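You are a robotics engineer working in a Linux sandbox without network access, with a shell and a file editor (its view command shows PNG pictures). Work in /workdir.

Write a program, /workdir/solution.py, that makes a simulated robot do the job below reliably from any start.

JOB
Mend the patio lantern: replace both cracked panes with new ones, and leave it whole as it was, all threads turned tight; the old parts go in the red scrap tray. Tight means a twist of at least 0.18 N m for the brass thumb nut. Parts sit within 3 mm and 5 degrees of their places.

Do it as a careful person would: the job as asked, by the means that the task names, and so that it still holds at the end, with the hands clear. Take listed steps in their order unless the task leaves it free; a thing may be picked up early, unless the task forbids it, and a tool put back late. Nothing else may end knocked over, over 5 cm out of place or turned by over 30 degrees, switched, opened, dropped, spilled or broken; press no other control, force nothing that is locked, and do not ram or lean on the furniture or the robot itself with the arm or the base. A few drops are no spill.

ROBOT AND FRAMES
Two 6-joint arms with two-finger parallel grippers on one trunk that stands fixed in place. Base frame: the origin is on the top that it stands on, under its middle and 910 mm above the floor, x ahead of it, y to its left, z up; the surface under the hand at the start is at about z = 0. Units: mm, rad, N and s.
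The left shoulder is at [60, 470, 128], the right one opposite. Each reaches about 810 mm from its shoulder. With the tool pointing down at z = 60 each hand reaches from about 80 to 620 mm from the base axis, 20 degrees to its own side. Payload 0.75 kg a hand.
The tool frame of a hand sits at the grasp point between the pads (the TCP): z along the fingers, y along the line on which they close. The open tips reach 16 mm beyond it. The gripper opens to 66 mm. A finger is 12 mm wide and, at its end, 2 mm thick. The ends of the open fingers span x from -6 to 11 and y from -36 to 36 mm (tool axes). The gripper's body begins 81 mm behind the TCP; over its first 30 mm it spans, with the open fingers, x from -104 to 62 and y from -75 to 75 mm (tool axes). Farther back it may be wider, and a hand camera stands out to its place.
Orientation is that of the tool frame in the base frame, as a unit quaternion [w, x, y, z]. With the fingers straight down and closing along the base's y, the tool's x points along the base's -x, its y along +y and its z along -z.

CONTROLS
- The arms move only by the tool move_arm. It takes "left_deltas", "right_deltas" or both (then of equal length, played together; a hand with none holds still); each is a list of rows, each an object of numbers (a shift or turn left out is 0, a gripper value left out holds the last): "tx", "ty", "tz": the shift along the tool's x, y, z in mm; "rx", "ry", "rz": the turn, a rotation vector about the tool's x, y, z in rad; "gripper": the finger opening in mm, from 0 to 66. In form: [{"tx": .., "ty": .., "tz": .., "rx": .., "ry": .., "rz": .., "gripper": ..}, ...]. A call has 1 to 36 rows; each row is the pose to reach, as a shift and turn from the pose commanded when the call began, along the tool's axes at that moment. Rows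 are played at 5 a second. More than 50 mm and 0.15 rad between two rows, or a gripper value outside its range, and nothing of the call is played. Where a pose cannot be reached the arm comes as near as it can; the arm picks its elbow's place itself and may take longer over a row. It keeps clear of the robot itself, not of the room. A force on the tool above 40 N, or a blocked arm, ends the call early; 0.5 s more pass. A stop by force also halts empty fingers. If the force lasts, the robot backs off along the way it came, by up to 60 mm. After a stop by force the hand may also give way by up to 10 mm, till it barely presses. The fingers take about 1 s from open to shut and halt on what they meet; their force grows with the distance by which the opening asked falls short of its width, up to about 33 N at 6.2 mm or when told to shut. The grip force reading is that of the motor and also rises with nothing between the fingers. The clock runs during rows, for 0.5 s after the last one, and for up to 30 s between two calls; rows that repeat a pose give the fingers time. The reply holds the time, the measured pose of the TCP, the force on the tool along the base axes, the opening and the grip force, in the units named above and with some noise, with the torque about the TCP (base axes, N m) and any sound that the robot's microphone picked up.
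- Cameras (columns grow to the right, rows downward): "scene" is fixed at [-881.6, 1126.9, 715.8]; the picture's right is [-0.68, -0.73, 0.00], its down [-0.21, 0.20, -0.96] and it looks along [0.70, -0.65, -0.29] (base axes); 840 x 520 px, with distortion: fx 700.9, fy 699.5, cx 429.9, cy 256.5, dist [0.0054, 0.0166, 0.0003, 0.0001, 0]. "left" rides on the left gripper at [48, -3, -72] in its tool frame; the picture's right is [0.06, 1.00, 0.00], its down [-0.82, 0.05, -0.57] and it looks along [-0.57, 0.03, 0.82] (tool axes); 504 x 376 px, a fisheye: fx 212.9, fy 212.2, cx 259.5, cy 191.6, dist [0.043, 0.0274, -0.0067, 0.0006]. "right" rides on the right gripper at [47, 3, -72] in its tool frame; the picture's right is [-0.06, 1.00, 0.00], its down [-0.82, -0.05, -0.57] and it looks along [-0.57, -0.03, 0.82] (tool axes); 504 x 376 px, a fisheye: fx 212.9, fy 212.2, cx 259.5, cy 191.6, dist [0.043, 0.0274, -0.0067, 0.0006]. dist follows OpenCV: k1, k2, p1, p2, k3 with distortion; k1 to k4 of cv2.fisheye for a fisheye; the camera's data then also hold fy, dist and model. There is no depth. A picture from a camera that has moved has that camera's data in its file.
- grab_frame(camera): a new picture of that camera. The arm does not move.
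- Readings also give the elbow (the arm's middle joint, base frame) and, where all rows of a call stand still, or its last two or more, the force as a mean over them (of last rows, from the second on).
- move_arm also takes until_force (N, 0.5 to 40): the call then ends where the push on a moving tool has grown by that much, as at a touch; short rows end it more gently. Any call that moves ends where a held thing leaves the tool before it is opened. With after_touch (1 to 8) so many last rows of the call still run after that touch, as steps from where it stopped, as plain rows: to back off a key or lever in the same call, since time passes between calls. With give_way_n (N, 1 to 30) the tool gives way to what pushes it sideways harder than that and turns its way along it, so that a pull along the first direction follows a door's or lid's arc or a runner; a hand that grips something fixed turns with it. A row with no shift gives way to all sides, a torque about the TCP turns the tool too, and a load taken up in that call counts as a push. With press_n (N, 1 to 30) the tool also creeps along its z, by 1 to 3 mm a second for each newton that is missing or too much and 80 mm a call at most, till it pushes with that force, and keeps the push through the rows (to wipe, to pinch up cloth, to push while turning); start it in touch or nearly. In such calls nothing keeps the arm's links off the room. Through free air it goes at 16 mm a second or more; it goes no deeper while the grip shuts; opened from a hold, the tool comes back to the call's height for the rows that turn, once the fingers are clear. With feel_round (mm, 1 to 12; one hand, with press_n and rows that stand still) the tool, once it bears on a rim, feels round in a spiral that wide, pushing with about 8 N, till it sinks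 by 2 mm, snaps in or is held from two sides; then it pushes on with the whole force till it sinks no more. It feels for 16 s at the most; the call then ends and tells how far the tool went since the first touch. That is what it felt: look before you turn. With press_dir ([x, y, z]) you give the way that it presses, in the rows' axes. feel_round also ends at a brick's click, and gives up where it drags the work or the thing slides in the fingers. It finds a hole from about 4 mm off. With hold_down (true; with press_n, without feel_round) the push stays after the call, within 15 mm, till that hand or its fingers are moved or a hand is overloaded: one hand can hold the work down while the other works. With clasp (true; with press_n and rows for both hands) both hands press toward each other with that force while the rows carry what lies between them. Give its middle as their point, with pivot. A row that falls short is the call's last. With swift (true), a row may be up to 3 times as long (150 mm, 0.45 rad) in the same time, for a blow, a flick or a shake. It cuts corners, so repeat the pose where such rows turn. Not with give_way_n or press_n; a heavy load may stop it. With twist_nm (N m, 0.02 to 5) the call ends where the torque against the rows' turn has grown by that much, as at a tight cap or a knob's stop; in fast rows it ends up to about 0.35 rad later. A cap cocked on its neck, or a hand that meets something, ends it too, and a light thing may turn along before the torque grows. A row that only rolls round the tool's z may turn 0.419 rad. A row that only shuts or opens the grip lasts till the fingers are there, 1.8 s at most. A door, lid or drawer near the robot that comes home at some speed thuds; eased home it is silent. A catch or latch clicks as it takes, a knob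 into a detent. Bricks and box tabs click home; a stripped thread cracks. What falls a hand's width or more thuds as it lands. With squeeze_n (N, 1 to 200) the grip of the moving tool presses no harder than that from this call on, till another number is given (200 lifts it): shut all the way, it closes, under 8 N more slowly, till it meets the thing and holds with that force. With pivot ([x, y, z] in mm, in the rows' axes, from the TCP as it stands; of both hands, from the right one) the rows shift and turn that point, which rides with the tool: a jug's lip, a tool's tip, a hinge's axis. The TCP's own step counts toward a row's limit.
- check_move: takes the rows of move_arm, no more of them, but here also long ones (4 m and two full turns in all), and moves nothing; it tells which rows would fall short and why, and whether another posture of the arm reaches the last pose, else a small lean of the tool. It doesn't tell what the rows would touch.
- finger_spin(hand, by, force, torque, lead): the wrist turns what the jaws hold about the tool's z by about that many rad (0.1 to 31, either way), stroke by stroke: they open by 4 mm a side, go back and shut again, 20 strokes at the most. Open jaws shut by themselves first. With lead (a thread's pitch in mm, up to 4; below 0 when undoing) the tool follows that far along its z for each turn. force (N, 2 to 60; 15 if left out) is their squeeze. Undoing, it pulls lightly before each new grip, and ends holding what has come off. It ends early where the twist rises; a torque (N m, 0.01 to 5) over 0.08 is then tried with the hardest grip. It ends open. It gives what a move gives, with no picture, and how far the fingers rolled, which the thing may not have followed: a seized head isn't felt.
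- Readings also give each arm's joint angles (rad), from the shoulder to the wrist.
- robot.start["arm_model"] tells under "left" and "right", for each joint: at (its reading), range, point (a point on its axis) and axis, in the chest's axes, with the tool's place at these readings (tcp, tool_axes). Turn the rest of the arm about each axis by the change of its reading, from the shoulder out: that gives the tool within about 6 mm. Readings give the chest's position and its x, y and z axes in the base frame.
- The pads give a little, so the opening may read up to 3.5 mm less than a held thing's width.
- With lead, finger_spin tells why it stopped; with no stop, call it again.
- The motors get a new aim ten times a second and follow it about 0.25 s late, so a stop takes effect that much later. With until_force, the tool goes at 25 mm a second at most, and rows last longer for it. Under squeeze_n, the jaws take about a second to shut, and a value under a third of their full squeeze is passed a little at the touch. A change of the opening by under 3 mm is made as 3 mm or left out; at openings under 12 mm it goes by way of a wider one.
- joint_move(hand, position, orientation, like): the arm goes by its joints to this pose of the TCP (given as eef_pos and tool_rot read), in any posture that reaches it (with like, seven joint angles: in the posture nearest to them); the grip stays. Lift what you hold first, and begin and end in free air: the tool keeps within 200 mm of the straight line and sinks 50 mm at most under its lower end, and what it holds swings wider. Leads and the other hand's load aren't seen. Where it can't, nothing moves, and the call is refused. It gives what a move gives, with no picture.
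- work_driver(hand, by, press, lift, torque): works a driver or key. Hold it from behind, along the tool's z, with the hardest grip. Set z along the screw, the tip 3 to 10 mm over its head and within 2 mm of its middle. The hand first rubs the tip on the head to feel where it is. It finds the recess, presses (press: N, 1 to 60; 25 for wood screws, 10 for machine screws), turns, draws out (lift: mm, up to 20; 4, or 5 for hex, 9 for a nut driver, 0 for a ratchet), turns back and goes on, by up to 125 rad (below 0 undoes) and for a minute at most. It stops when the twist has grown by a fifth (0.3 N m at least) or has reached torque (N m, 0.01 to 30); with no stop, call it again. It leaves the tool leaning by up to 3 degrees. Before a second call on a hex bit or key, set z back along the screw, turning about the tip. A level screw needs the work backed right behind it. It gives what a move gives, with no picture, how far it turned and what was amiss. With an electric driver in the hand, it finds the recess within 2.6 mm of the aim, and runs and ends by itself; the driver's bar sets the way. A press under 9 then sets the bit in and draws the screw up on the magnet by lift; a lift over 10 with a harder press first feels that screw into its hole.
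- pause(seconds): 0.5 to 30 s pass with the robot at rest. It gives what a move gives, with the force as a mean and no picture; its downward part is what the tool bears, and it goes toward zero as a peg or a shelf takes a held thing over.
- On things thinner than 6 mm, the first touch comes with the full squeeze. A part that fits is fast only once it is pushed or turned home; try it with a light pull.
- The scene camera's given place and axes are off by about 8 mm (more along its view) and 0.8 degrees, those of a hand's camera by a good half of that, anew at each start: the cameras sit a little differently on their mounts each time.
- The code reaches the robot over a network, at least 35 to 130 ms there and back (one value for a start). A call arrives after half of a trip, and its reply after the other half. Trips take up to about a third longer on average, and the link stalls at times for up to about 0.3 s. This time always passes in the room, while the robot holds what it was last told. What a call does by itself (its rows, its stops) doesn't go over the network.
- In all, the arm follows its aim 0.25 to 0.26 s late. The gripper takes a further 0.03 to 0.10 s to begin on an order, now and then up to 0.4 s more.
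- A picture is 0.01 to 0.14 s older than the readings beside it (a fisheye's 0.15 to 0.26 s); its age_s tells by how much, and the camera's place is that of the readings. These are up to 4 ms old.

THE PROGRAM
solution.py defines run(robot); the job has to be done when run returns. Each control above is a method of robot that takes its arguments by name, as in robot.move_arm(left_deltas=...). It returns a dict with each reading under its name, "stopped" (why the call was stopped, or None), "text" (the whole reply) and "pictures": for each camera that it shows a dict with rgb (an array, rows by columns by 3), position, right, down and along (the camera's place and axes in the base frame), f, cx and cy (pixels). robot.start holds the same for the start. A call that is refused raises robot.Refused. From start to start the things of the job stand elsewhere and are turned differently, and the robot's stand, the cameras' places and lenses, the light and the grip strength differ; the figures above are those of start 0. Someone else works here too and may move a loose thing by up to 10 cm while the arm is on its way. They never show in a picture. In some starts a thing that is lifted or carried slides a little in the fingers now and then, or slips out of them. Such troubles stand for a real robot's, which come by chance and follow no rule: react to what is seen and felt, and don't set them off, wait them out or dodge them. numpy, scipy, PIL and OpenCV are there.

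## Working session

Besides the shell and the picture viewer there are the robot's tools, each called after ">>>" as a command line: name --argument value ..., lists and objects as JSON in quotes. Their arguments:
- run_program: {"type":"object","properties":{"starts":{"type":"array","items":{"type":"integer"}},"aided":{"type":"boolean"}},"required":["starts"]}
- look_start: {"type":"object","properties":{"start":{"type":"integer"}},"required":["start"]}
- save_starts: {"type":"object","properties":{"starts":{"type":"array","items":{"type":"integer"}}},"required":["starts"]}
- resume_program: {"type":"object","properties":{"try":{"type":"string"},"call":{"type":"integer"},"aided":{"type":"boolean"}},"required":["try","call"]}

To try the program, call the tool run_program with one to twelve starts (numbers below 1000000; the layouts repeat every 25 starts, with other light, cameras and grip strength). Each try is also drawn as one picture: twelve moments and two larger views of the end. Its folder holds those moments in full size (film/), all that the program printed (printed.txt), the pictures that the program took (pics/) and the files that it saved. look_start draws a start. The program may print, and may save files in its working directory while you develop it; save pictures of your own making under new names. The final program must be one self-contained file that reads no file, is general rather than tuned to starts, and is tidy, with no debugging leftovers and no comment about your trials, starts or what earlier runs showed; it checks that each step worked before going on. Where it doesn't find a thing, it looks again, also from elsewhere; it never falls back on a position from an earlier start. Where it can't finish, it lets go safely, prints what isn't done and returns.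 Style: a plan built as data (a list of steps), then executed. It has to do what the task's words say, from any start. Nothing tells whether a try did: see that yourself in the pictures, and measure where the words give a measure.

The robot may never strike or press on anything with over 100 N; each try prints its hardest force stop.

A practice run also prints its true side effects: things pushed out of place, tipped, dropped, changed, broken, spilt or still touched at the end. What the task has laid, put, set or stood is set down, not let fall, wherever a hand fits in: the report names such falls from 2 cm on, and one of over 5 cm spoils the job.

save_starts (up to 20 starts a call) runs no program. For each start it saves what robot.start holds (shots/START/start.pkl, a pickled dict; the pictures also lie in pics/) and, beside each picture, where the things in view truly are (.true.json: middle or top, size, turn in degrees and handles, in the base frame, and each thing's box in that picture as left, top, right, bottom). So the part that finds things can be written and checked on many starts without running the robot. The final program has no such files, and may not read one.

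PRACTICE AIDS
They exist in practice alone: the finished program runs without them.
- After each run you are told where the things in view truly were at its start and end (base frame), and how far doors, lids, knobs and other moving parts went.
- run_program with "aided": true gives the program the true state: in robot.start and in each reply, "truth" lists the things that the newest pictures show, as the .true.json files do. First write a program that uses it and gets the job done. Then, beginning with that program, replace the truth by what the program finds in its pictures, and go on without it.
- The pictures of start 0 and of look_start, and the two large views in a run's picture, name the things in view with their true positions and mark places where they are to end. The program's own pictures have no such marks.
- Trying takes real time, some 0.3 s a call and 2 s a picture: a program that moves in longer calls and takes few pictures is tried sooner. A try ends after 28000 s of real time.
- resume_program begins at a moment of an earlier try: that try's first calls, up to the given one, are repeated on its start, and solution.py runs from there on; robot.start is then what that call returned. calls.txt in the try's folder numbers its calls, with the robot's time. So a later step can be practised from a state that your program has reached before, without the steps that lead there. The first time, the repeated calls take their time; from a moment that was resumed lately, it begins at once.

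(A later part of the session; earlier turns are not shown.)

```bash
cd /workdir && cat src/a_geometry.py src/b_vision.py
```

```text
"""Mend the patio lantern: open it, swap the two cracked panes, close it and tighten its nuts."""
from collections import namedtuple
from itertools import chain, islice, product

import cv2
import numpy as np
from scipy import ndimage
from scipy.spatial.transform import Rotation

# ---------------------------------------------------------------- geometry

X, Y, Z = np.eye(3)
DEG = np.pi / 180


def unit(v):
    v = np.asarray(v, float)
    return v / np.maximum(np.linalg.norm(v, axis=-1, keepdims=True), 1e-12)


def wrap(angle, period=2 * np.pi):
    return (angle + period / 2) % period - period / 2


def pose(at=(0, 0, 0), turn=(0, 0, 0)):
    """A 4 x 4 pose from a position and a rotation vector or matrix."""
    turn = np.asarray(turn, float)
    T = np.eye(4)
    T[:3, :3] = turn if turn.ndim == 2 else cv2.Rodrigues(turn)[0]
    T[:3, 3] = at
    return T


def shift(x=0.0, y=0.0, z=0.0):
    return pose((x, y, z))


def about(axis, angle):
    return pose(turn=np.asarray(axis) * angle)


def around(point, axis, angle):
    """A turn about an axis through a point."""
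    return pose(point) @ about(axis, angle) @ pose(-np.asarray(point))


def inv(T):
    return pose(-T[:3, :3].T @ T[:3, 3], T[:3, :3].T)


def carry(T, points):
    return np.asarray(points, float) @ T[:3, :3].T + T[:3, 3]


def rotvec(T):
    return Rotation.from_matrix(T[:3, :3]).as_rotvec()


def twist(T):
    return np.r_[T[:3, 3], rotvec(T)]


def untwist(v):
    return pose(v[:3], v[3:])


def yaw_of(T):
    return np.arctan2(T[1, 0] - T[0, 1], T[0, 0] + T[1, 1])


def tilt_of(T):
    return np.arccos(np.clip(T[2, 2], -1, 1))


def flat(x, y, z, yaw):
    return pose((x, y, z), Z * yaw)


def levelled(T, focus):
    """The upright pose that keeps one point of a body where it is."""
    turn = about(Z, yaw_of(T))
    return pose(carry(T, focus) - carry(turn, focus)) @ turn


def apart(A, B, point=(0, 0, 0)):
    return np.linalg.norm(carry(A, point) - carry(B, point))


DOWN = about(Y, np.pi)

# -------------------------------------------------------------- kinematics

SIDE = {"left": -1, "right": 1}
UPPER_ARM, ELBOW_OFFSET, FOREARM, HAND = 305.9, 0.196, 300.0, 200.0


def shoulder(side):
    return np.array([60.0, -470.0 * SIDE[side], 128.0])


def links(side, q):
    """The frames after each joint; the last one is the tool."""
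    frames = [pose(shoulder(side), Z * q[0])]
    frames.append(frames[-1] @ about(Y, q[1]))
    elbow = UPPER_ARM * np.array([np.sin(ELBOW_OFFSET), 0, np.cos(ELBOW_OFFSET)])
    frames.append(frames[-1] @ pose(elbow, Y * q[2]))
    frames.append(frames[-1] @ about(Z, q[3]))
    frames.append(frames[-1] @ pose(Z * FOREARM, Y * q[4]))
    frames.append(frames[-1] @ pose(Z * HAND, Z * q[5]))
    return frames


def forward(side, q):
    return links(side, q)[-1]


def screws(side, q, point):
    """For each joint, how a point of the hand shifts and turns with it."""
    frames = np.array(links(side, q))
    axes = frames[np.arange(6), :3, [2, 1, 1, 2, 1, 2]]
    return np.c_[np.cross(axes, point - frames[:, :3, 3]), axes]


def backward(side, T):
    """Joint angles for a tool pose (elbow up, wrist bent down), or None out of reach."""
    wrist = T[:3, 3] - HAND * T[:3, 2] - shoulder(side)
    span = np.linalg.norm(wrist)
    bend = (span ** 2 - UPPER_ARM ** 2 - FOREARM ** 2) / (2 * UPPER_ARM * FOREARM)
    if abs(bend) >= 1:
        return None
    bend = np.arccos(bend)
    waist = np.arctan2(wrist[1], wrist[0])
    upper = (np.arctan2(np.hypot(*wrist[:2]), wrist[2])
             - np.arctan2(FOREARM * np.sin(bend), UPPER_ARM + FOREARM * np.cos(bend)))
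    R = (about(Z, waist) @ about(Y, upper + bend))[:3, :3].T @ T[:3, :3]
    return np.array([waist, upper - ELBOW_OFFSET, bend + ELBOW_OFFSET, np.arctan2(R[1, 2], R[0, 2]),
                     np.arccos(np.clip(R[2, 2], -1, 1)), np.arctan2(R[2, 1], -R[2, 0])])


def read_joints(side, reply):
    q = np.delete(np.array(reply[side + "_joint angles"], float), 2)
    return q * [SIDE[side], 1, 1, SIDE[side], 1, SIDE[side]]


def read_pose(side, reply):
    w, x, y, z = reply[side + "_tool_rot"]
    return pose(reply[side + "_eef_pos"], Rotation.from_quat([x, y, z, w]).as_matrix())


# ------------------------------------------------------------------ pictures

class View:
    """One picture with its lens model, white-balanced on the table top."""

    def __init__(self, picture):
        rgb = picture["rgb"].astype(np.float32)
        total = rgb.sum(axis=2)
        grey = (np.ptp(rgb, axis=2) < 0.12 * total) & (total > np.percentile(total, 60))
        white = np.median(rgb[grey], axis=0) if grey.sum() > 500 else np.full(3, 180.0)
        self.rgb = rgb / white.astype(np.float32)
        self.size = np.array(rgb.shape[1::-1])
        self.focal = np.array([picture["f"], picture.get("fy", picture["f"])])
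        self.centre = np.array([picture["cx"], picture["cy"]])
        self.dist = np.array(picture["dist"], float)
        self.fisheye = picture["model"] == "fisheye"
        axes = np.c_[picture["right"], picture["down"], picture["along"]]
        self.pose = pose(picture["position"], Rotation.from_matrix(axes).as_matrix())

    def _radius(self, angle):
        k = self.dist
        if self.fisheye:
            s = angle ** 2
            return angle * (1 + s * (k[0] + s * (k[1] + s * (k[2] + s * k[3]))))
        t = np.tan(np.minimum(angle, 1.2))
        return t * (1 + t ** 2 * (k[0] + t ** 2 * k[1]))

    def project(self, points):
        across = np.maximum(np.hypot(points[..., 0], points[..., 1]), 1e-9)
        scale = self._radius(np.arctan2(across, points[..., 2])) / across
        return self.centre + self.focal * points[..., :2] * scale[..., None]

    def rays(self, pixels):
        offset = (np.asarray(pixels, float) - self.centre) / self.focal
        angles = np.linspace(0, 1.6 if self.fisheye else 1.2, 1500)
        angle = np.interp(np.linalg.norm(offset, axis=-1), self._radius(angles), angles)[..., None]
        return np.concatenate([unit(offset) * np.sin(angle), np.cos(angle)], axis=-1)

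    def inside(self, pixels, margin=2):
        ok = np.all((pixels >= margin) & (pixels <= self.size - 1 - margin), axis=-1)
        if self.fisheye:
            ok &= np.linalg.norm(pixels - self.centre, axis=-1) < 250 - margin
        return ok

    def colours(self, pixels):
        where = [pixels[..., 1], pixels[..., 0]]
        return np.stack([ndimage.map_coordinates(self.rgb[..., c], where, order=1, mode="nearest")
                         for c in range(3)], axis=-1)


def ramp(value, low, high):
    return np.clip((value - low) / (high - low), 0, 1)


def likeness(material, rgb):
    """How much a white-balanced colour looks like a material, from 0 to 1."""
    total = rgb.sum(axis=-1) + 0.08
    r, g, b = np.moveaxis(rgb, -1, 0) / total
    if material == "blue":
        return ramp(b - r, 0.04, 0.26)
    if material == "glass":
        return ramp(b - r, 0.01, 0.09)
    if material == "brass":
        return ramp(np.minimum(r, 1.2 * g) - b, 0.08, 0.30)
    if material == "nut":
        yellow = np.minimum(rgb[..., 0], 1.2 * rgb[..., 1])
        return ramp(1 - rgb[..., 2] / (yellow + 0.02), 0.3, 0.75) * ramp(yellow, 0.1, 0.25)
    if material == "copper":
        return ramp(r - b, 0.08, 0.30) * ramp(g - b, -0.02, 0.04)
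    if material == "wood":
        return ramp(r - b, 0.10, 0.26) * ramp(g - b, 0.03, 0.09)
    if material == "wax":
        return ramp(r - b, -0.12, 0.02)
    if material == "hole":
        return -0.6 * np.log(rgb[..., 1] + 0.05)
    if material == "red":
        return ramp(r - g, 0.15, 0.45) * ramp(g - b, 0.10, 0.05)
    return ramp(total, 1.2, 0.7) * ramp(np.ptp(rgb, axis=-1), 0.20, 0.10)


# -------------------------------------------------------------- solid models

class Box:
    def __init__(self, material, low, high, bevel=0.0, traced=True):
        self.material, self.bevel, self.traced = material, bevel, traced
        self.low, self.high = np.array(low, float), np.array(high, float)

    def hit(self, eye, rays):
        rays = np.where(np.abs(rays) < 1e-9, 1e-9, rays)
        a, b = (self.low - eye) / rays, (self.high - eye) / rays
        near, far = np.minimum(a, b).max(axis=-1), np.maximum(a, b).min(axis=-1)
        return np.where((near < far) & (near > 0), near, np.inf)

    def outline(self, eye, step):
        """Points on the silhouette, their tangents and a direction that leads outward."""
        ends = (self.low + self.bevel, self.high - self.bevel)
        for along in range(3):
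            i, j = (along + 1) % 3, (along + 2) % 3
            for si in (0, 1):
                for sj in (0, 1):
                    corner, out = np.zeros(3), np.zeros(3)
                    corner[i], corner[j] = ends[si][i], ends[sj][j]
                    out[i], out[j] = 2 * si - 1, 2 * sj - 1
                    facing = (eye - corner) * out
                    if facing[i] * facing[j] > 0:
                        continue
                    first, last = ends[0][along], ends[1][along]
                    count = int((last - first) / step)
                    points = np.tile(corner, (count, 1))
                    points[:, along] = first + (np.arange(count) + 0.5) * (last - first) / max(count, 1)
                    yield points, np.eye(3)[along], out, self.bevel


class Drum:
    def __init__(self, material, at, radius, bottom, top, traced=True):
        self.material, self.radius, self.traced = material, radius, traced
        self.centre, self.bottom, self.top = at * (1.0, 1.0, 0.0), at[2] + bottom, at[2] + top

    def hit(self, eye, rays):
        eye = eye - self.centre
        a = np.maximum((rays[..., :2] ** 2).sum(axis=-1), 1e-12)
        b = rays[..., :2] @ eye[:2]
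        room = b ** 2 - a * (eye[:2] @ eye[:2] - self.radius ** 2)
        root = np.sqrt(np.maximum(room, 0))
        rise = np.where(np.abs(rays[..., 2]) < 1e-9, 1e-9, rays[..., 2])
        c, d = (self.bottom - eye[2]) / rise, (self.top - eye[2]) / rise
        near = np.maximum((-b - root) / a, np.minimum(c, d))
        far = np.minimum((-b + root) / a, np.maximum(c, d))
        return np.where((room > 0) & (near < far) & (near > 0), near, np.inf)

    def outline(self, eye, step):
        angles = np.linspace(0, 2 * np.pi, max(int(2 * np.pi * self.radius / step), 12), endpoint=False)
        out = np.c_[np.cos(angles), np.sin(angles), np.zeros(len(angles))]
        rim = self.centre + self.radius * out
        for height, up in ((self.top, 1), (self.bottom, -1)):
            keep = np.sum((eye - rim) * out, axis=1) * (eye[2] - height) * up < 0
            yield rim[keep] + Z * height, np.cross(Z, out[keep]), out[keep] + Z * up, 0.0
        if np.hypot(*(eye - self.centre)[:2]) > 1.5 * self.radius:
            heights = np.arange(self.bottom + step / 2, self.top, step)
            for sign in (-1, 1):
                yield self.centre + np.outer(heights, Z), Z, sign * np.cross(Z, eye - self.centre), self.radius


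def cast(bodies, rays):
    """Distance to, and material of, the first solid along camera rays; bodies are (pose in camera, solids)."""
    depth = np.full(rays.shape[:-1], np.inf)
    material = np.full(rays.shape[:-1], "", dtype="U6")
    for T, solids in bodies:
        eye, local = inv(T)[:3, 3], rays @ T[:3, :3]
        for solid in solids:
            distance = solid.hit(eye, local)
            nearer = distance < depth
            depth[nearer], material[nearer] = distance[nearer], solid.material
    return depth, material


class Edges:
    """Points of a model's edges, with the pixels where they are expected or were found."""

    def __init__(self, view, T, points, tangents, outward, materials):
        self.view, self.points, self.materials = view, points, np.asarray(materials)
        self.pixels = view.project(carry(T, points))
        across = unit(view.project(carry(T, points + 0.2 * tangents)) - self.pixels)[:, ::-1] * [1, -1]
        away = view.project(carry(T, points + 0.2 * outward)) - self.pixels
        self.normals = across * np.sign(np.sum(across * away, axis=1))[:, None]
        self.keep(view.inside(self.pixels, 4) & (carry(T, points)[:, 2] > 0))

    def keep(self, chosen):
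        for name in ("points", "materials", "pixels", "normals"):
            setattr(self, name, getattr(self, name)[chosen])
        return self

    def measure(self, reach):
        """Find each edge in the picture within reach pixels; keeps those that were found."""
        steps = np.arange(-reach - 3, reach + 3.1, 0.5)
        where = self.pixels[:, None] + steps[:, None] * self.normals[:, None]
        profile = self.view.colours(where)
        like = np.zeros(profile.shape[:2])
        for material in set(self.materials):
            mine = self.materials == material
            like[mine] = likeness(material, profile[mine])
        bright = ~np.isin(self.materials, ("black", "hole"))
        blocked = ~self.view.inside(where) | ((likeness("black", profile) > 0.5) & bright[:, None])
        drop = like[:, 3:-9] - like[:, 9:-3]
        drop[blocked[:, :-12] | blocked[:, 12:] | blocked[:, 9:-3] | blocked[:, 3:-9]] = 0
        best = np.argmax(drop * np.exp(-0.5 * (steps[6:-6] / (reach + 1)) ** 2), axis=1)
        rows = np.arange(len(best))
        offset = steps[6:-6][best] if len(best) else np.zeros(0)
        for _ in range(2):
            near = offset[:, None] + np.arange(-2, 2.1, 0.5)
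            strip = self.view.colours(self.pixels[:, None] + near[..., None] * self.normals[:, None])
            contrast = strip[:, 0] - strip[:, -1]
            share = np.sum((strip - strip[:, -1:]) * contrast[:, None], axis=2)
            share /= np.sum(contrast ** 2, axis=1)[:, None] + 1e-6
            offset = offset + np.clip(0.5 * (share.sum(axis=1) - 0.5) - 2, -1.5, 1.5)
        self.wanted = self.materials[~blocked[:, len(steps) // 2 - 6:len(steps) // 2 + 7].any(axis=1)]
        self.pixels = self.pixels + offset[:, None] * self.normals
        return self.keep(drop[rows, best] > 0.35)

    def misfit(self, T):
        return np.sum((self.view.project(carry(T, self.points)) - self.pixels) * self.normals, axis=1)


def outline(view, T, solids, others=(), spacing=3.0):
    """The visible edges of a body where it stands out against another material."""
    eye = inv(T)[:3, 3]
    points, tangents, outward, materials = [], [], [], []
    for solid in (s for s in solids if s.traced):
        middle = (solid.low + solid.high) / 2 if isinstance(solid, Box) else solid.centre + Z * solid.top
        step = spacing * np.linalg.norm(middle - eye) / view.focal[0]
        for p, tangent, out, radius in solid.outline(eye, step):
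            tangent = np.broadcast_to(tangent, p.shape)
            normal = unit(np.cross(tangent, p - eye))
            normal *= np.sign(np.sum(normal * out, axis=-1))[:, None]
            points.append(p + radius * normal)
            tangents.append(tangent)
            outward.append(normal)
            materials += [solid.material] * len(p)
    edges = Edges(view, T, *(np.concatenate(a) for a in (points, tangents, outward)), materials)
    probes = edges.pixels[:, None] + np.array([-1.2, 1.5, 3.0])[:, None] * edges.normals[:, None]
    depth, found = cast([(T, solids), *others], view.rays(probes))
    distance = np.linalg.norm(carry(T, edges.points), axis=1)
    return edges.keep((found[:, 0] == edges.materials) & np.all(found[:, 1:] != edges.materials[:, None], axis=1)
                      & (depth.min(axis=1) > distance - 12) & (depth[:, 1] > distance - 5))


def robust_solve(misfit, x, spread, scale, noise, rounds=4):
    """Gauss-Newton with Cauchy weights; x is held near zero with the given spread."""
    for _ in range(rounds):
        error = misfit(x)
        steps = 1e-3 * spread
        J = np.stack([(misfit(x + h * e) - error) / h for h, e in zip(steps, np.eye(len(x)))], axis=1)
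        weight = 1 / (1 + (error / scale) ** 2) / noise ** 2
        information = J.T @ (weight[:, None] * J) + np.diag(spread ** -2.0)
        x = x - np.linalg.solve(information, J.T @ (weight * error) + x / spread ** 2)
    return x, information


Fit = namedtuple("Fit", "pose covariance quality count")


def fit(view, T, solids, spread, focus, others=(), reaches=(12, 6, 3, 2)):
    """Refine a body's pose in the camera frame by its edges; spread is the doubt about T at the focus."""
    def place(x):
        return T @ pose(focus) @ untwist(x) @ pose(-np.asarray(focus))

    x, spread = np.zeros(6), np.array(spread, float)
    for reach in reaches:
        edges = outline(view, place(x), solids, others).measure(reach)
        if len(edges.points) < 12:
            return Fit(T, np.diag(spread ** 2), 0.0, 0)
        x, information = robust_solve(lambda x: edges.misfit(place(x)), x, spread,
                                      max(reach / 5, 0.4), max(reach / 2, 1.0), 3)
    good = edges.materials[np.abs(edges.misfit(place(x))) < 1.0]
    kinds, wanted = np.unique(edges.wanted, return_counts=True)
    shares = [min(np.sum(good == kind) / count, 1) for kind, count in zip(kinds, wanted)]
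    quality = np.average(shares, weights=np.sqrt(wanted)) if len(kinds) and np.all(np.abs(x) < 4 * spread) else 0.0
    return Fit(place(x), np.linalg.inv(information), quality, len(good))


def search(view, seeds, solids, period, window):
    """Likely poses of an upright body near some seed poses, best first, by the contrast along its outline."""
    maps = {kind: cv2.GaussianBlur(likeness(kind, view.rgb), (0, 0), 1.5)
            for kind in {solid.material for solid in solids if solid.traced} - {"hole"}}
    dark = cv2.dilate((likeness("black", view.rgb) > 0.5).astype(np.uint8), np.ones((5, 5), np.uint8))
    moves = np.array([(x, y, 0) for x, y in product(np.linspace(-window, window, 15), repeat=2)])
    scored = []
    for seed, yaw in product(seeds, np.arange(0, period, 12 * DEG)):
        T = seed @ about(Z, yaw)
        edges = outline(view, inv(view.pose) @ T, solids, spacing=5)
        pixels = view.project(carry(inv(view.pose), carry(T, edges.points) + moves[:, None]))
        probes = pixels + np.array([-3.5, 3.5])[:, None, None, None] * edges.normals
        column, row = np.moveaxis(np.clip(np.rint(probes), 0, view.size - 1).astype(int), -1, 0)
        seen = view.inside(probes).all(axis=0) & ~dark[row, column].any(axis=0)
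        contrast = np.zeros(seen.shape)
        for kind, like in maps.items():
            inner, outer = like[row, column]
            contrast += (inner - outer) * seen * (edges.materials == kind)
        score = contrast.sum(axis=1) / (seen.sum(axis=1) + 12)
        scored.append((score.max(), pose(moves[score.argmax()]) @ T))
    return [T for score, T in sorted(scored, key=lambda entry: -entry[0]) if score > 0.15]


def blobs(view, material, height):
    """Where patches of a material lie, if they are at this height: position and width in mm."""
    mask = cv2.morphologyEx((likeness(material, view.rgb) > 0.5).astype(np.uint8), cv2.MORPH_OPEN, np.ones((3, 3)))
    _, _, stats, centres = cv2.connectedComponentsWithStats(mask)
    for area, centre in sorted(zip(stats[1:, 4], centres[1:]), key=lambda entry: -entry[0]):
        ray = view.pose[:3, :3] @ view.rays(centre)
        if ray[2] < -0.25:
            distance = (height - view.pose[2, 3]) / ray[2]
            yield view.pose[:3, 3] + distance * ray, np.sqrt(area) * distance / view.focal[0]
```

```bash
cd /workdir && cat src/c_models.py src/d_arm.py src/e_world.py
```

```text
# -------------------------------------------------------------------- models

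STUD, STUD_TIP, POST_TOP = 52.5, 170.0, 143.0
PANE_HALF, PANE_HEIGHT, PANE_FLOOR = 46.5, 113.0, 28.0
SLOT_FLOOR, TRAY_FLOOR = 8.0, 4.0
WHEEL, NUT_RIMS = 11.5, ((6.5, 0), (12.6, 6), (12.6, 17))
CORNERS = np.array([(1, 1), (-1, 1), (-1, -1), (1, -1)])

# Where each part belongs in the lantern; a pane's frame is at the middle of its lower edge, with x along it.
SEATS = {"frame": shift(z=143), "roof": shift(z=153),
         "first nut": shift(STUD, STUD, 157), "second nut": shift(-STUD, -STUD, 157)}
WINDOWS = [about(Z, k * np.pi / 2) @ shift(0, -50, PANE_FLOOR) for k in range(4)]
SLOTS = [shift(0, y, SLOT_FLOOR) for y in (-25, 25)]


def body_solids(at):
    solids = [Box("blue", at + (-70, -70, 0), at + (70, 70, 28), 2), Drum("wax", at, 21.05, 28, 73)]
    for x, y in CORNERS:
        post = at + (50 * x, 50 * y, 0)
        solids += [Box("blue", post + (-7, -7, 28), post + (7, 7, POST_TOP), traced=False),
                   Drum("brass", at + (STUD * x, STUD * y, 0), 2.92, POST_TOP, 168.7 if x == y else 149)]
    return solids


def frame_solids(at):
    bars = [((-64, -64), (64, -42)), ((-64, 42), (64, 64)), ((-64, -42), (-42, 42)), ((42, -42), (64, 42))]
    return [Box("copper", at + (*low, 0), at + (*high, 10)) for low, high in bars]


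def roof_solids(at):
    return [Box("blue", at + (-74, -74, 0), at + (74, 74, 4)), Drum("blue", at, 17, 4, 57, traced=False)]


def nut_solids(at):
    return [Drum("brass", at, 12.55, 16.7, 16.8), Drum("brass", at, 12.5, 6, 16.7, traced=False),
            Drum("brass", at, 6.5, 0, 6, traced=False),
            Drum("hole", at, 3.2, 16.8, 16.9), Drum("hole", at, 3.2, -0.1, 0, traced=False)]


def nut_lie(tilt):
    """A nut that touches a level surface at this tilt, with the middle of its wheel over the origin."""
    depth = max(radius * abs(np.sin(tilt)) + (WHEEL - z) * np.cos(tilt) for radius, z in NUT_RIMS)
    return shift(z=depth) @ about(Y, tilt) @ shift(z=-WHEEL)


def pane_solids(at):
    return [Box("glass", at + (-PANE_HALF, -1.5, 0), at + (PANE_HALF, 1.5, PANE_HEIGHT))]


def tray_solids(at):
    return [Box("red", at + (-120, -85, 0), at + (120, 85, 30))]


def block_solids(at):
    return [Box("wood", at + (-60, -55, 0), at + (60, 55, 34))]


# colour and height are those of the patch that gives a thing away; period is the turn that leaves it the same.
Kind = namedtuple("Kind", "solids colour height width period hull")
NUT = Kind(nut_solids, "nut", 11, 21, 0, [(12.6, 12.6, 6, 17), (6.5, 6.5, 0, 6)])
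KINDS = {"lantern": Kind(body_solids, "blue", 110, 150, np.pi, [(70, 70, 0, 28), (57, 57, 28, 170)]),
         "frame": Kind(frame_solids, "copper", 8, 100, np.pi / 2, [(64, 64, 0, 10)]),
         "roof": Kind(roof_solids, "blue", 10, 148, np.pi / 2,
                      [(74, 74, 0, 4), (39, 16, 4, 20), (30, 30, 4, 20), (16, 39, 4, 20), (17, 17, 20, 72)]),
         "first nut": NUT, "second nut": NUT,
         "pane": Kind(pane_solids, "glass", 2, 100, np.pi, [(PANE_HALF, 1.5, 0, PANE_HEIGHT)]),
         "tray": Kind(tray_solids, "red", 18, 200, np.pi, [(120, 85, 0, 30)]),
         "block": Kind(block_solids, "wood", 25, 115, np.pi, [(60, 55, 0, 34), (47, 31, 34, 121)])}

# A loose nut stands upright or upside down, rests on collar and wheel, or lies on its rim.
NUT_LIES = [nut_lie(0), nut_lie(np.pi)] + [about(Z, yaw * DEG) @ nut_lie(tilt * DEG)
                                           for tilt, yaw in product((45, 90), range(0, 360, 10))]

# Grasps are poses of the tool in a part's frame; widths bound what the fingers read on it; weight is in N;
# rise is how far it is lifted off the table, and room how far it is kept from other things on its way.
Part = namedtuple("Part", "grasps opening widths weight rise room")
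QUARTERS = [about(Z, k * np.pi / 2) for k in range(4)]
NUT_PART = Part([flat(0, 0, 18.5, k * np.pi / 4) @ DOWN for k in range(8)], 38, (13, 28), 0.6, 24, 15)
PANE_GRASP = shift(11.5, 0, 99) @ about(X, np.pi)
PARTS = {"roof": Part([turn @ flat(0, 0, 43, np.pi / 4) @ DOWN for turn in QUARTERS], 60, (27, 36), 3.0, 48, 25),
         "frame": Part([turn @ flat(53, 0, 15.5, way * np.pi / 2) @ DOWN for turn in QUARTERS for way in (1, -1)],
                       40, (16, 25), 2.0, 48, 25),
         "first nut": NUT_PART, "second nut": NUT_PART,
         "pane": Part([PANE_GRASP], 24, (0.7, 3.1), 0.7, 40, 25)}

MOUNT = {"left": pose((47.5, -2.97, -71.55), (-0.4908, -0.4614, 1.4590)),
         "right": pose((47.4, 2.97, -71.40), (-0.4687, -0.4980, 1.5733))}
FINGER_LINES = [((8.68, 2.85, 12.29), (16.47, 19.69, -26.26), (1, 1, 0.3), 14),
                ((6.51, 0.02, 14.45), (0.0, -0.06, 14.21), (0, -1, 1), 5),
                ((-2.64, 0.29, 10.99), (-19.16, 4.92, -34.98), (-1, -1, 0), 16)]


def finger_edges(view, T, opening):
    parts = []
    for first, last, out, count in FINGER_LINES:
        for mirror in np.array([[1, -1, 1], [1, 1, 1]]):
            points = (np.linspace(first, last, count) + Y * opening / 2) * mirror
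            parts.append((points, np.tile(unit(points[-1] - points[0]), (count, 1)),
                          np.tile(unit(out) * mirror, (count, 1))))
    points, tangents, outward = (np.concatenate(a) for a in zip(*parts))
    return Edges(view, T, points, tangents, outward, ["black"] * len(points))


def fit_mount(side, views):
    """The camera's pose in the tool frame, from pictures of the fingers at several openings."""
    def tool_in_camera(x):
        return inv(MOUNT[side] @ untwist(x))

    x = np.zeros(6)
    for reach in (30, 20, 12, 6, 3, 2):
        found = [finger_edges(view, tool_in_camera(x), view.opening).measure(reach) for view in views]
        x, _ = robust_solve(lambda x: np.concatenate([edges.misfit(tool_in_camera(x)) for edges in found]), x,
                            np.array([5, 5, 5, 0.006, 0.006, 0.006]), max(reach / 5, 0.3), max(reach / 5, 0.6))
    return inv(tool_in_camera(x))

# --------------------------------------------------------------- arm control

STIFFNESS = np.array([130.0, 400.0, 250.0, 65.0, 90.0, 8.0])
JOINT_LOW = np.array([-1.12, -1.2, 0.42, -2.0, 0.30, -2.90])
JOINT_HIGH = np.array([1.315, 1.15, 2.70, 2.0, 2.16, 2.90])
WAIST_END = 1.342
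ROW_KEYS = ("tx", "ty", "tz", "rx", "ry", "rz")


class Trouble(Exception):
    """A step did not work out."""


class Slip(Trouble):
    """A held thing has left the fingers; it was last at this pose."""

    def __init__(self, name, T):
        super().__init__(f"the {name} has slipped out of the fingers")
        self.name, self.pose = name, T


def droop(q):
    """How far the soft joints sag under gravity, and the dead band that friction gives them."""
    upper, fore = np.sin(q[1] + ELBOW_OFFSET), np.sin(q[1] + q[2])
    sag = np.array([0, 0.0175 * upper + 0.014 * fore, 0.0066 * fore, 0, 0, 0])
    return sag, np.array([0.0021, 0.0084 * upper + 0.0156 * fore, 0.0087, 0.0032, 0.0047, 0.0024])


class Arm:
    """One arm. Poses are true ones: the readings corrected by the calibrated joint offsets."""

    def __init__(self, robot, side):
        self.robot, self.side, self.reply = robot, side, robot.start
        self.offsets, self.mount, self.bias = np.zeros(6), MOUNT[side], np.zeros(6)
        self.load = self.view = None
        self.guess_command()

    def call(self, control, **arguments):
        self.reply = getattr(self.robot, control)(**arguments)
        if self.load and self.opening < PARTS[self.load.name].widths[0]:
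            load, self.load = self.load, None
            self.guess_command()
            raise Slip(load.name, self.tool @ load.pose)
        return self.reply

    def reading(self, name):
        return np.array(self.reply[f"{self.side}_{name}"], float)

    @property
    def joints(self):
        coarse = read_joints(self.side, self.reply)
        fine = backward(self.side, read_pose(self.side, self.reply))
        if fine is None or np.abs(wrap(fine - coarse)).max() > 0.012:
            return coarse
        return coarse + wrap(fine - coarse)

    @property
    def tool(self):
        return forward(self.side, self.joints + self.offsets)

    @property
    def opening(self):
        return float(self.reading("opening"))

    @property
    def bearing(self):
        """The upward force on the tool, taken from shoulder and elbow so that their friction shows little."""
        levers = screws(self.side, self.joints, links(self.side, self.joints)[4][:3, 3])[1:3, :3]
        return levers[:, 2] @ levers @ self.reading("contact_force") / (levers[:, 2] @ levers[:, 2])

    def solve(self, T, margin=0.0):
        """The joint readings at a tool pose, or None. An arm that has got past a limit may move on from there."""
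        q = backward(self.side, T)
        if q is None:
            return None
        q = q - self.offsets
        wanted, now = np.array([q, read_joints(self.side, self.reply)]) * [SIDE[self.side], 1, 1, 1, 1, 1]
        room = margin * np.array([1, 2, 5, 2, 1, 2])
        low, high = np.minimum(JOINT_LOW, now - 0.006) + room, np.maximum(JOINT_HIGH, now + 0.006) - room
        return q if np.all((low < wanted) & (wanted < high)) else None

    def need(self, T):
        q = self.solve(T)
        if q is None:
            raise Trouble(f"the {self.side} arm can't reach {np.round(T[:3, 3])}")
        return q

    def raised(self, T, rise):
        """A pose above T, leaning toward the shoulder about its lowest point as far as the reach needs."""
        foot = carry(T, Z * (self.load.hang if self.load else 0.0))
        axis = unit(np.cross(Z, shoulder(self.side) - foot))
        poses = (shift(z=rise) @ around(foot, axis, lean) @ T for lean in np.arange(0, 0.9, 0.03))
        return next((P for P in poses if self.reaches(P)), None)

    def above(self, T, rise):
        P = self.raised(T, rise)
        if P is None:
            raise Trouble(f"the {self.side} arm can't get above {np.round(T[:3, 3])}")
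        return P

    def reaches(self, T):
        q = self.solve(T)
        return q is not None and q[2] > JOINT_LOW[2] + 0.08

    def guess_command(self):
        """Rows count from the commanded pose; after a stop it is only known roughly."""
        self.command = forward(self.side, self.joints - droop(self.joints)[0] - self.bias)
        self.aim, self.anchored = self.tool, False

    def anchor(self):
        """Command the present pose in absolute terms, so that the commanded pose is known again."""
        self.bias = np.zeros(6)
        T = forward(self.side, self.joints - droop(self.joints)[0])
        x, y, z, w = map(float, Rotation.from_matrix(T[:3, :3]).as_quat())
        self.call("joint_move", hand=self.side, position=T[:3, 3].tolist(), orientation=[w, x, y, z],
                  like=self.reading("joint angles").tolist())
        self.command, self.anchored = T, True

    def play(self, commands, gripper=None, **options):
        """Send joint-space commands as rows."""
        poses, last = [], self.command
        for q in commands:
            T = forward(self.side, [SIDE[self.side] * min(SIDE[self.side] * q[0], WAIST_END), *q[1:]])
            step = twist(inv(last) @ T)
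            count = int(max(np.linalg.norm(step[:3]) / 48, np.linalg.norm(step[3:]) / 0.145)) + 1
            poses += [last @ untwist(step * (i + 1) / count) for i in range(count)]
            last = T
        while poses:
            rows = []
            for T in poses[:36]:
                step = twist(inv(self.command) @ T)
                if rows and np.linalg.norm(step[3:]) > 2.8:
                    break
                rows.append(dict(zip(ROW_KEYS, map(float, step))))
                if gripper is not None:
                    rows[-1]["gripper"] = float(gripper)
            reply = self.call("move_arm", **{self.side + "_deltas": rows}, **options)
            self.command, poses = poses[len(rows) - 1], poses[len(rows):]
            if reply["stopped"] or "out of reach" in reply["text"]:
                self.guess_command()
                raise Trouble(f"the {self.side} arm was stopped on its way")

    def follow(self, path, gripper=None, push=(0, 0, 0), lead=1.0, relax=True, start=None, **options):
        """Go through joint readings, leading each joint by its sag, its friction and the wanted push."""
        path = np.array(path)
        moves = np.diff(np.vstack([self.joints if start is None else start, path]), axis=0)
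        ways = np.clip(moves * len(path) / (0.15 * np.abs(moves).sum(axis=0) + 0.0015), -1, 1)
        commands, weight = [], PARTS[self.load.name].weight if self.load else 0.0
        for q, way, force in zip(path, ways, np.broadcast_to(push, (len(path), 3))):
            sag, friction = droop(q)
            levers = screws(self.side, q, forward(self.side, q)[:3, 3])[:, :3] / 1000
            rest = q - sag - self.bias + levers @ (force + Z * weight) / STIFFNESS
            commands.append(rest + lead * friction * way)
        if relax:
            commands += [commands[-1], commands[-1], rest]
        self.aim, self.bias = forward(self.side, path[-1] + self.offsets), 0.6 * self.bias
        self.play(commands, gripper, **options)

    def swing(self, route, gripper=None):
        """A free move through these joint readings, slowing down at each of them."""
        if not self.anchored:
            self.anchor()
        path = []
        for first, last in zip([self.joints, *route], route):
            points = [forward(self.side, q)[:3, 3] for q in np.linspace(first, last, 6)]
            way, turn = np.linalg.norm(np.diff(points, axis=0), axis=1).sum(), np.abs(last - first)
            count = int(max(way / 34, (turn[0] + turn[5]) / 0.13, turn.max() / 0.10)) + 2
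            share = np.arange(0 if path else 1, count + 1) / count
            share = 0.5 * share + 0.25 * (1 - np.cos(np.pi * share))
            path.extend(first + share[:, None] * (last - first))
        self.follow(path, gripper)

    def straight(self, first, last, step):
        turn, way = rotvec(last @ inv(first)), last[:3, 3] - first[:3, 3]
        count = int(max(np.linalg.norm(way), 250 * np.linalg.norm(turn)) / step) + 1
        return [self.need(pose(first[:3, 3] + way * s, (pose(turn=turn * s) @ first)[:3, :3]))
                for s in np.arange(1, count + 1) / count]

    def line(self, T, step=12.0, **options):
        """A straight move of the tool; step is the way in mm per row."""
        self.follow(self.straight(self.tool, T, step), **options)

    def settle(self, T, tolerance=0.8, point=(0, 0, 0), tries=8):
        """Correct in free air until a point of the tool is at its place; returns the miss."""
        goal = self.need(T)
        for attempt in range(tries + 1):
            miss = np.linalg.norm((carry(self.tool, point) - carry(T, point)) * [1, 1, 0.5])
            if attempt == tries or (miss < tolerance and np.linalg.norm(rotvec(inv(T) @ self.tool)) < 0.012):
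                return miss
            error = self.joints - goal
            self.bias = self.bias + np.sign(error) * np.maximum(np.abs(error) - 0.002, 0) * (0.5 if attempt else 0.3)
            self.follow([goal])

    def steering(self, point, moves):
        """The turns of waist and wrist, which stick least, that shift a point of the tool by (x, y, yaw) moves."""
        used = [0, 4, 5]
        gain = screws(self.side, self.joints + self.offsets, carry(self.tool, point))[used][:, [0, 1, 5]]
        return np.asarray(moves) @ np.linalg.inv(gain) @ np.eye(6)[used]

    def jiggle(self, point, moves):
        """Shift a point of the tool about with waist and wrist alone, so that the push stays."""
        base, turns = backward(self.side, self.command), self.steering(point, moves)
        ways = np.clip(np.diff(turns, axis=0, prepend=0 * turns[:1]) / 0.0003, -1, 1)
        self.play([*(base + turns + droop(base)[1] * ways), base + turns[-1]])

    def roll(self, angle, step=0.4, **options):
        """Turn the tool about its own axis."""
        count = int(abs(angle) / step) + 1
        rows = [{"rz": float(angle * min(i + 1, count) / count)} for i in range(count + 1)]
        self.call("move_arm", **{self.side + "_deltas": rows}, **options)
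        self.command = self.command @ about(Z, angle)
        if self.reply["stopped"]:
            self.guess_command()
        return not self.reply["stopped"]

    def grip(self, opening, squeeze=200):
        row = {"gripper": float(opening)}
        self.call("move_arm", **{self.side + "_deltas": [row, row]}, squeeze_n=squeeze)
        return self.opening

    def look(self):
        self.call("pause", seconds=0.5)
        view = View(self.robot.grab_frame(camera=self.side)["pictures"][self.side])
        view.arm, view.joints, view.opening, view.pose = self, self.joints, self.opening, self.tool @ self.mount
        view.load, self.view = self.load, view
        return view

# --------------------------------------------------------------------- world

FINGER_BALLS = np.array([(3, 1, 9, 5), (1, 4, -6, 9), (0, 8, -26, 16), (0, 14, -50, 24)], float)
HAND_BALLS = np.array([(x, y, -96, 15) for x in np.linspace(-89, 47, 5) for y in np.linspace(-60, 60, 5)]
                      + [(50, 0, -80, 24), (0, 0, -150, 50), (0, 0, -200, 45)])
FIXTURES = [(shift(-30, 0, 0), (45, 45, 0, 300)), (shift(10, 480, 0), (125, 115, 0, 90)),
            (shift(10, -480, 0), (125, 115, 0, 90))]
TABLE = (np.eye(4), (2000, 2000, -50, 0))
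UNSEEN = (np.eye(4), (2000, 2000, 0, 235))
UNDER_EAVES = (74, 74, 0, 153)
WORK_AREA = np.array([(-20, -830), (600, 830)])
LEDGES = {157.0: "lantern", 34.0: "block", TRAY_FLOOR: "tray"}

Load = namedtuple("Load", "name pose balls hang")
Sighting = namedtuple("Sighting", "view name stay fit focus")


def as_load(name, T):
    """A thing in the hand, at pose T in the tool frame."""
    points = carry(T, [(x * half_x, y * half_y, z) for half_x, half_y, bottom, top in KINDS[name].hull
                       for x, y, z in product((-1, -0.5, 0, 0.5, 1), (-1, 0, 1), (bottom, (bottom + top) / 2, top))])
    return Load(name, T, np.c_[points, np.full(len(points), 2.0)], points[:, 2].max())


def box_gap(points, T, hull):
    """Signed distance of points from a box (half widths, bottom, top) at pose T."""
    half_x, half_y, bottom, top = hull
    out = np.abs(carry(inv(T), points) - (0, 0, (bottom + top) / 2)) - (half_x, half_y, (top - bottom) / 2)
    return np.linalg.norm(np.maximum(out, 0), axis=-1) + np.minimum(out.max(axis=-1), 0)


def arm_balls(arm, q, opening):
    """Balls (x, y, z, radius) that cover forearm, hand and load."""
    frames = links(arm.side, q + arm.offsets)
    finger = FINGER_BALLS + (0, opening / 2, 0, 0)
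    local = np.vstack([finger, finger * (1, -1, 1, 1), HAND_BALLS] + ([arm.load.balls] if arm.load else []))
    forearm = np.linspace(frames[2][:3, 3], frames[4][:3, 3], 5)
    return np.vstack([np.c_[carry(frames[-1], local[:, :3]), local[:, 3]], np.c_[forearm, np.full(5, 40.0)]])


class World:
    """The two arms and what is known about the things on the table."""

    def __init__(self, robot):
        self.robot = robot
        self.arms = [Arm(robot, side) for side in SIDE]
        self.poses = {}
        self.mounted = dict.fromkeys(SEATS, 0.0)
        self.stocked = {0, 1}
        self.cracked, self.empty, self.fallen = set(), set(), set()
        self.sightings = []
        self.worker = self.home = None
        self.surveyed = False

    def other(self, arm):
        return self.arms[arm is self.arms[0]]

    def seat(self, name):
        """A mounted part's pose in the lantern: a nut that isn't run down stands higher."""
        return shift(z=self.mounted.get(name, 0.0)) @ SEATS[name]

    def placed(self):
        """The poses of all things that aren't in a hand, the mounted parts included."""
        if "lantern" not in self.poses:
            return self.poses
        return {**self.poses, **{part: self.poses["lantern"] @ self.seat(part) for part in self.mounted}}

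    def solids(self, name):
        solids = KINDS[name].solids(np.zeros(3))
        if name == "lantern":
            if "roof" in self.mounted:
                solids = [solids[0], Box("blue", (-60, -60, 28), (60, 60, 153), traced=False)]
            else:
                corners = [carry(W, [(-43, -1.5, 0), (43, 1.5, PANE_HEIGHT)])
                           for k, W in enumerate(WINDOWS) if k not in self.empty]
                solids += [Box("glass", ends.min(axis=0), ends.max(axis=0), traced=False) for ends in corners]
            for part in self.mounted:
                if part != "frame" or "roof" not in self.mounted:
                    solids += KINDS[part].solids(self.seat(part)[:3, 3])
        if name == "block":
            solids += [Box("glass", SLOTS[k][:3, 3] + (-PANE_HALF, -4, 26), SLOTS[k][:3, 3] + (PANE_HALF, 4, 113),
                           traced=False) for k in self.stocked]
        return solids

    def others(self, view, *names):
        """The bodies that may hide a thing in a view."""
        bodies = [(name, inv(view.pose) @ T) for name, T in self.poses.items()]
        if view.load:
            bodies.append((view.load.name, inv(view.arm.mount) @ view.load.pose))
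        return [(T, self.solids(name)) for name, T in bodies if name not in names]

    def obstacles(self, skip=()):
        """Boxes to keep clear of, the table first. Nothing is known of the far side beyond the loose parts."""
        far = max([520.0] + [T[0, 3] for name, T in self.poses.items() if name in PARTS]) + 25
        boxes = [TABLE, *FIXTURES, (shift(far + 200), (200, 900, 0, 280))]
        if not {"lantern", "block", "tray"} <= set(self.poses):
            boxes.append(UNSEEN)
        elif "roof" in self.mounted and "lantern" not in skip:
            boxes.append((self.poses["lantern"], UNDER_EAVES))
        return boxes + [(T, hull) for name, T in self.placed().items() if name not in skip for hull in KINDS[name].hull]

    def tray_rims(self):
        return [(self.poses["tray"] @ shift(*(way * middle)), (*half, 0, 30)) for way in (1, -1)
                for middle, half in ((118.5 * X, (1.5, 85)), (83.5 * Y, (120, 1.5)))]

    def studs(self):
        return [(self.poses["lantern"] @ shift(way * STUD, way * STUD), (3, 3, 0, STUD_TIP)) for way in (1, -1)]

    def level(self, point):
        """The height of the surface on which a nut would rest at this place."""
        return next((top for top, name in LEDGES.items()
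                     if np.all(np.abs(carry(inv(self.poses[name]), point)[:2]) < KINDS[name].hull[0][:2])), 0.0)

    def gaps(self, arm, postures, opening=None, obstacles=None):
        """How much room the arm has in each posture."""
        balls = np.array([arm_balls(arm, q, arm.opening if opening is None else opening) for q in postures])
        centres = balls[..., :3]
        gaps = [box_gap(centres, T, hull) for T, hull in obstacles or self.obstacles()]
        other = self.other(arm)
        theirs = arm_balls(other, other.joints, other.opening)
        gaps.append((np.linalg.norm(centres[:, :, None] - theirs[:, :3], axis=-1) - theirs[:, 3]).min(axis=-1))
        return (np.min(gaps, axis=0) - balls[..., 3]).min(axis=1)

    def handiest(self, arm, options, opening, obstacles, costs=None, room=4.0, inertia=0.1):
        """Of several series of tool poses, the index of the most convenient one that the arm can go through."""
        ranked = []
        for index, poses in enumerate(options):
            postures = [arm.solve(T, 0.008) for T in poses]
            if all(q is not None for q in postures) and np.ptp(postures, axis=0).max() < 2.5:
                way, wrist = np.linalg.norm(postures[0] - arm.joints), np.abs(postures[0][3:] - (0, 1.5, 0)).max()
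                waist = max(max(SIDE[arm.side] * q[0] for q in postures) - 1.26, 0)
                cost = inertia * way + 0.3 * wrist + 20 * waist + (costs[index] if costs else 0)
                ranked.append((cost, index, postures))
        return next((index for _, index, postures in sorted(ranked)
                     if self.gaps(arm, postures, opening, obstacles).min() > room), None)

    def routes(self, arm, T):
        """Ways to a tool pose as series of postures, the low and short ones first."""
        def column(foot, rise):
            poses = (arm.raised(foot, height) for height in np.linspace(0, rise, int(rise / 110) + 2)[1:])
            return [arm.need(P) for P in poses if P is not None]

        last, level = arm.need(T), np.clip(abs(T[2, 3] - arm.tool[2, 3]), 20, 260)
        ends = [(column(arm.tool, rise), column(T, rise)[::-1]) for rise in sorted((level, 45, 100, 170, 230))]
        hubs = [np.array([q[0], -0.15, 1.25, 0.0, 2.04, q[5]]) for q in (arm.joints, last)]
        ways = [[]] + [way for up, over in ends for way in (up, over, up + over)]
        ways.sort(key=lambda way: max(forward(arm.side, q)[2, 3] for q in [arm.joints, *way, last]) // 20)
        return [way + [last] for way in ways + [up + hubs + over for up, over in ends]]

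    def travel(self, arm, T, gripper=None):
        """Take the hand to a pose by the first route that keeps clear of everything."""
        opening, room = max(arm.opening, gripper or 0), PARTS[arm.load.name].room if arm.load else 25
        best = None
        for route in self.routes(arm, T):
            stops = [arm.joints, *route]
            postures = np.vstack([np.linspace(a, b, 14) for a, b in zip(stops, stops[1:])])
            gaps = self.gaps(arm, postures, opening)
            points = np.array([forward(arm.side, q)[:3, 3] for q in postures])
            near_ends = [gaps[end] + 0.25 * np.linalg.norm(points - points[end], axis=1) for end in (0, -1)]
            spare = (gaps - np.minimum(np.min(near_ends, axis=0), room)).min()
            if best is None or spare > best[0] + 3:
                best = spare, route
            if best[0] > -4:
                break
        if best[0] < -20:
            raise Trouble(f"the {arm.side} arm has no free way to {np.round(T[:3, 3])}")
        arm.swing(best[1], gripper)

    def rest(self, arm):
        """Draw an arm back to its own side."""
        if abs(arm.tool[1, 3]) < 400 or arm.tool[2, 3] < 300:
            self.travel(arm, pose(shoulder(arm.side) + (250, 0, 210)) @ DOWN)
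```

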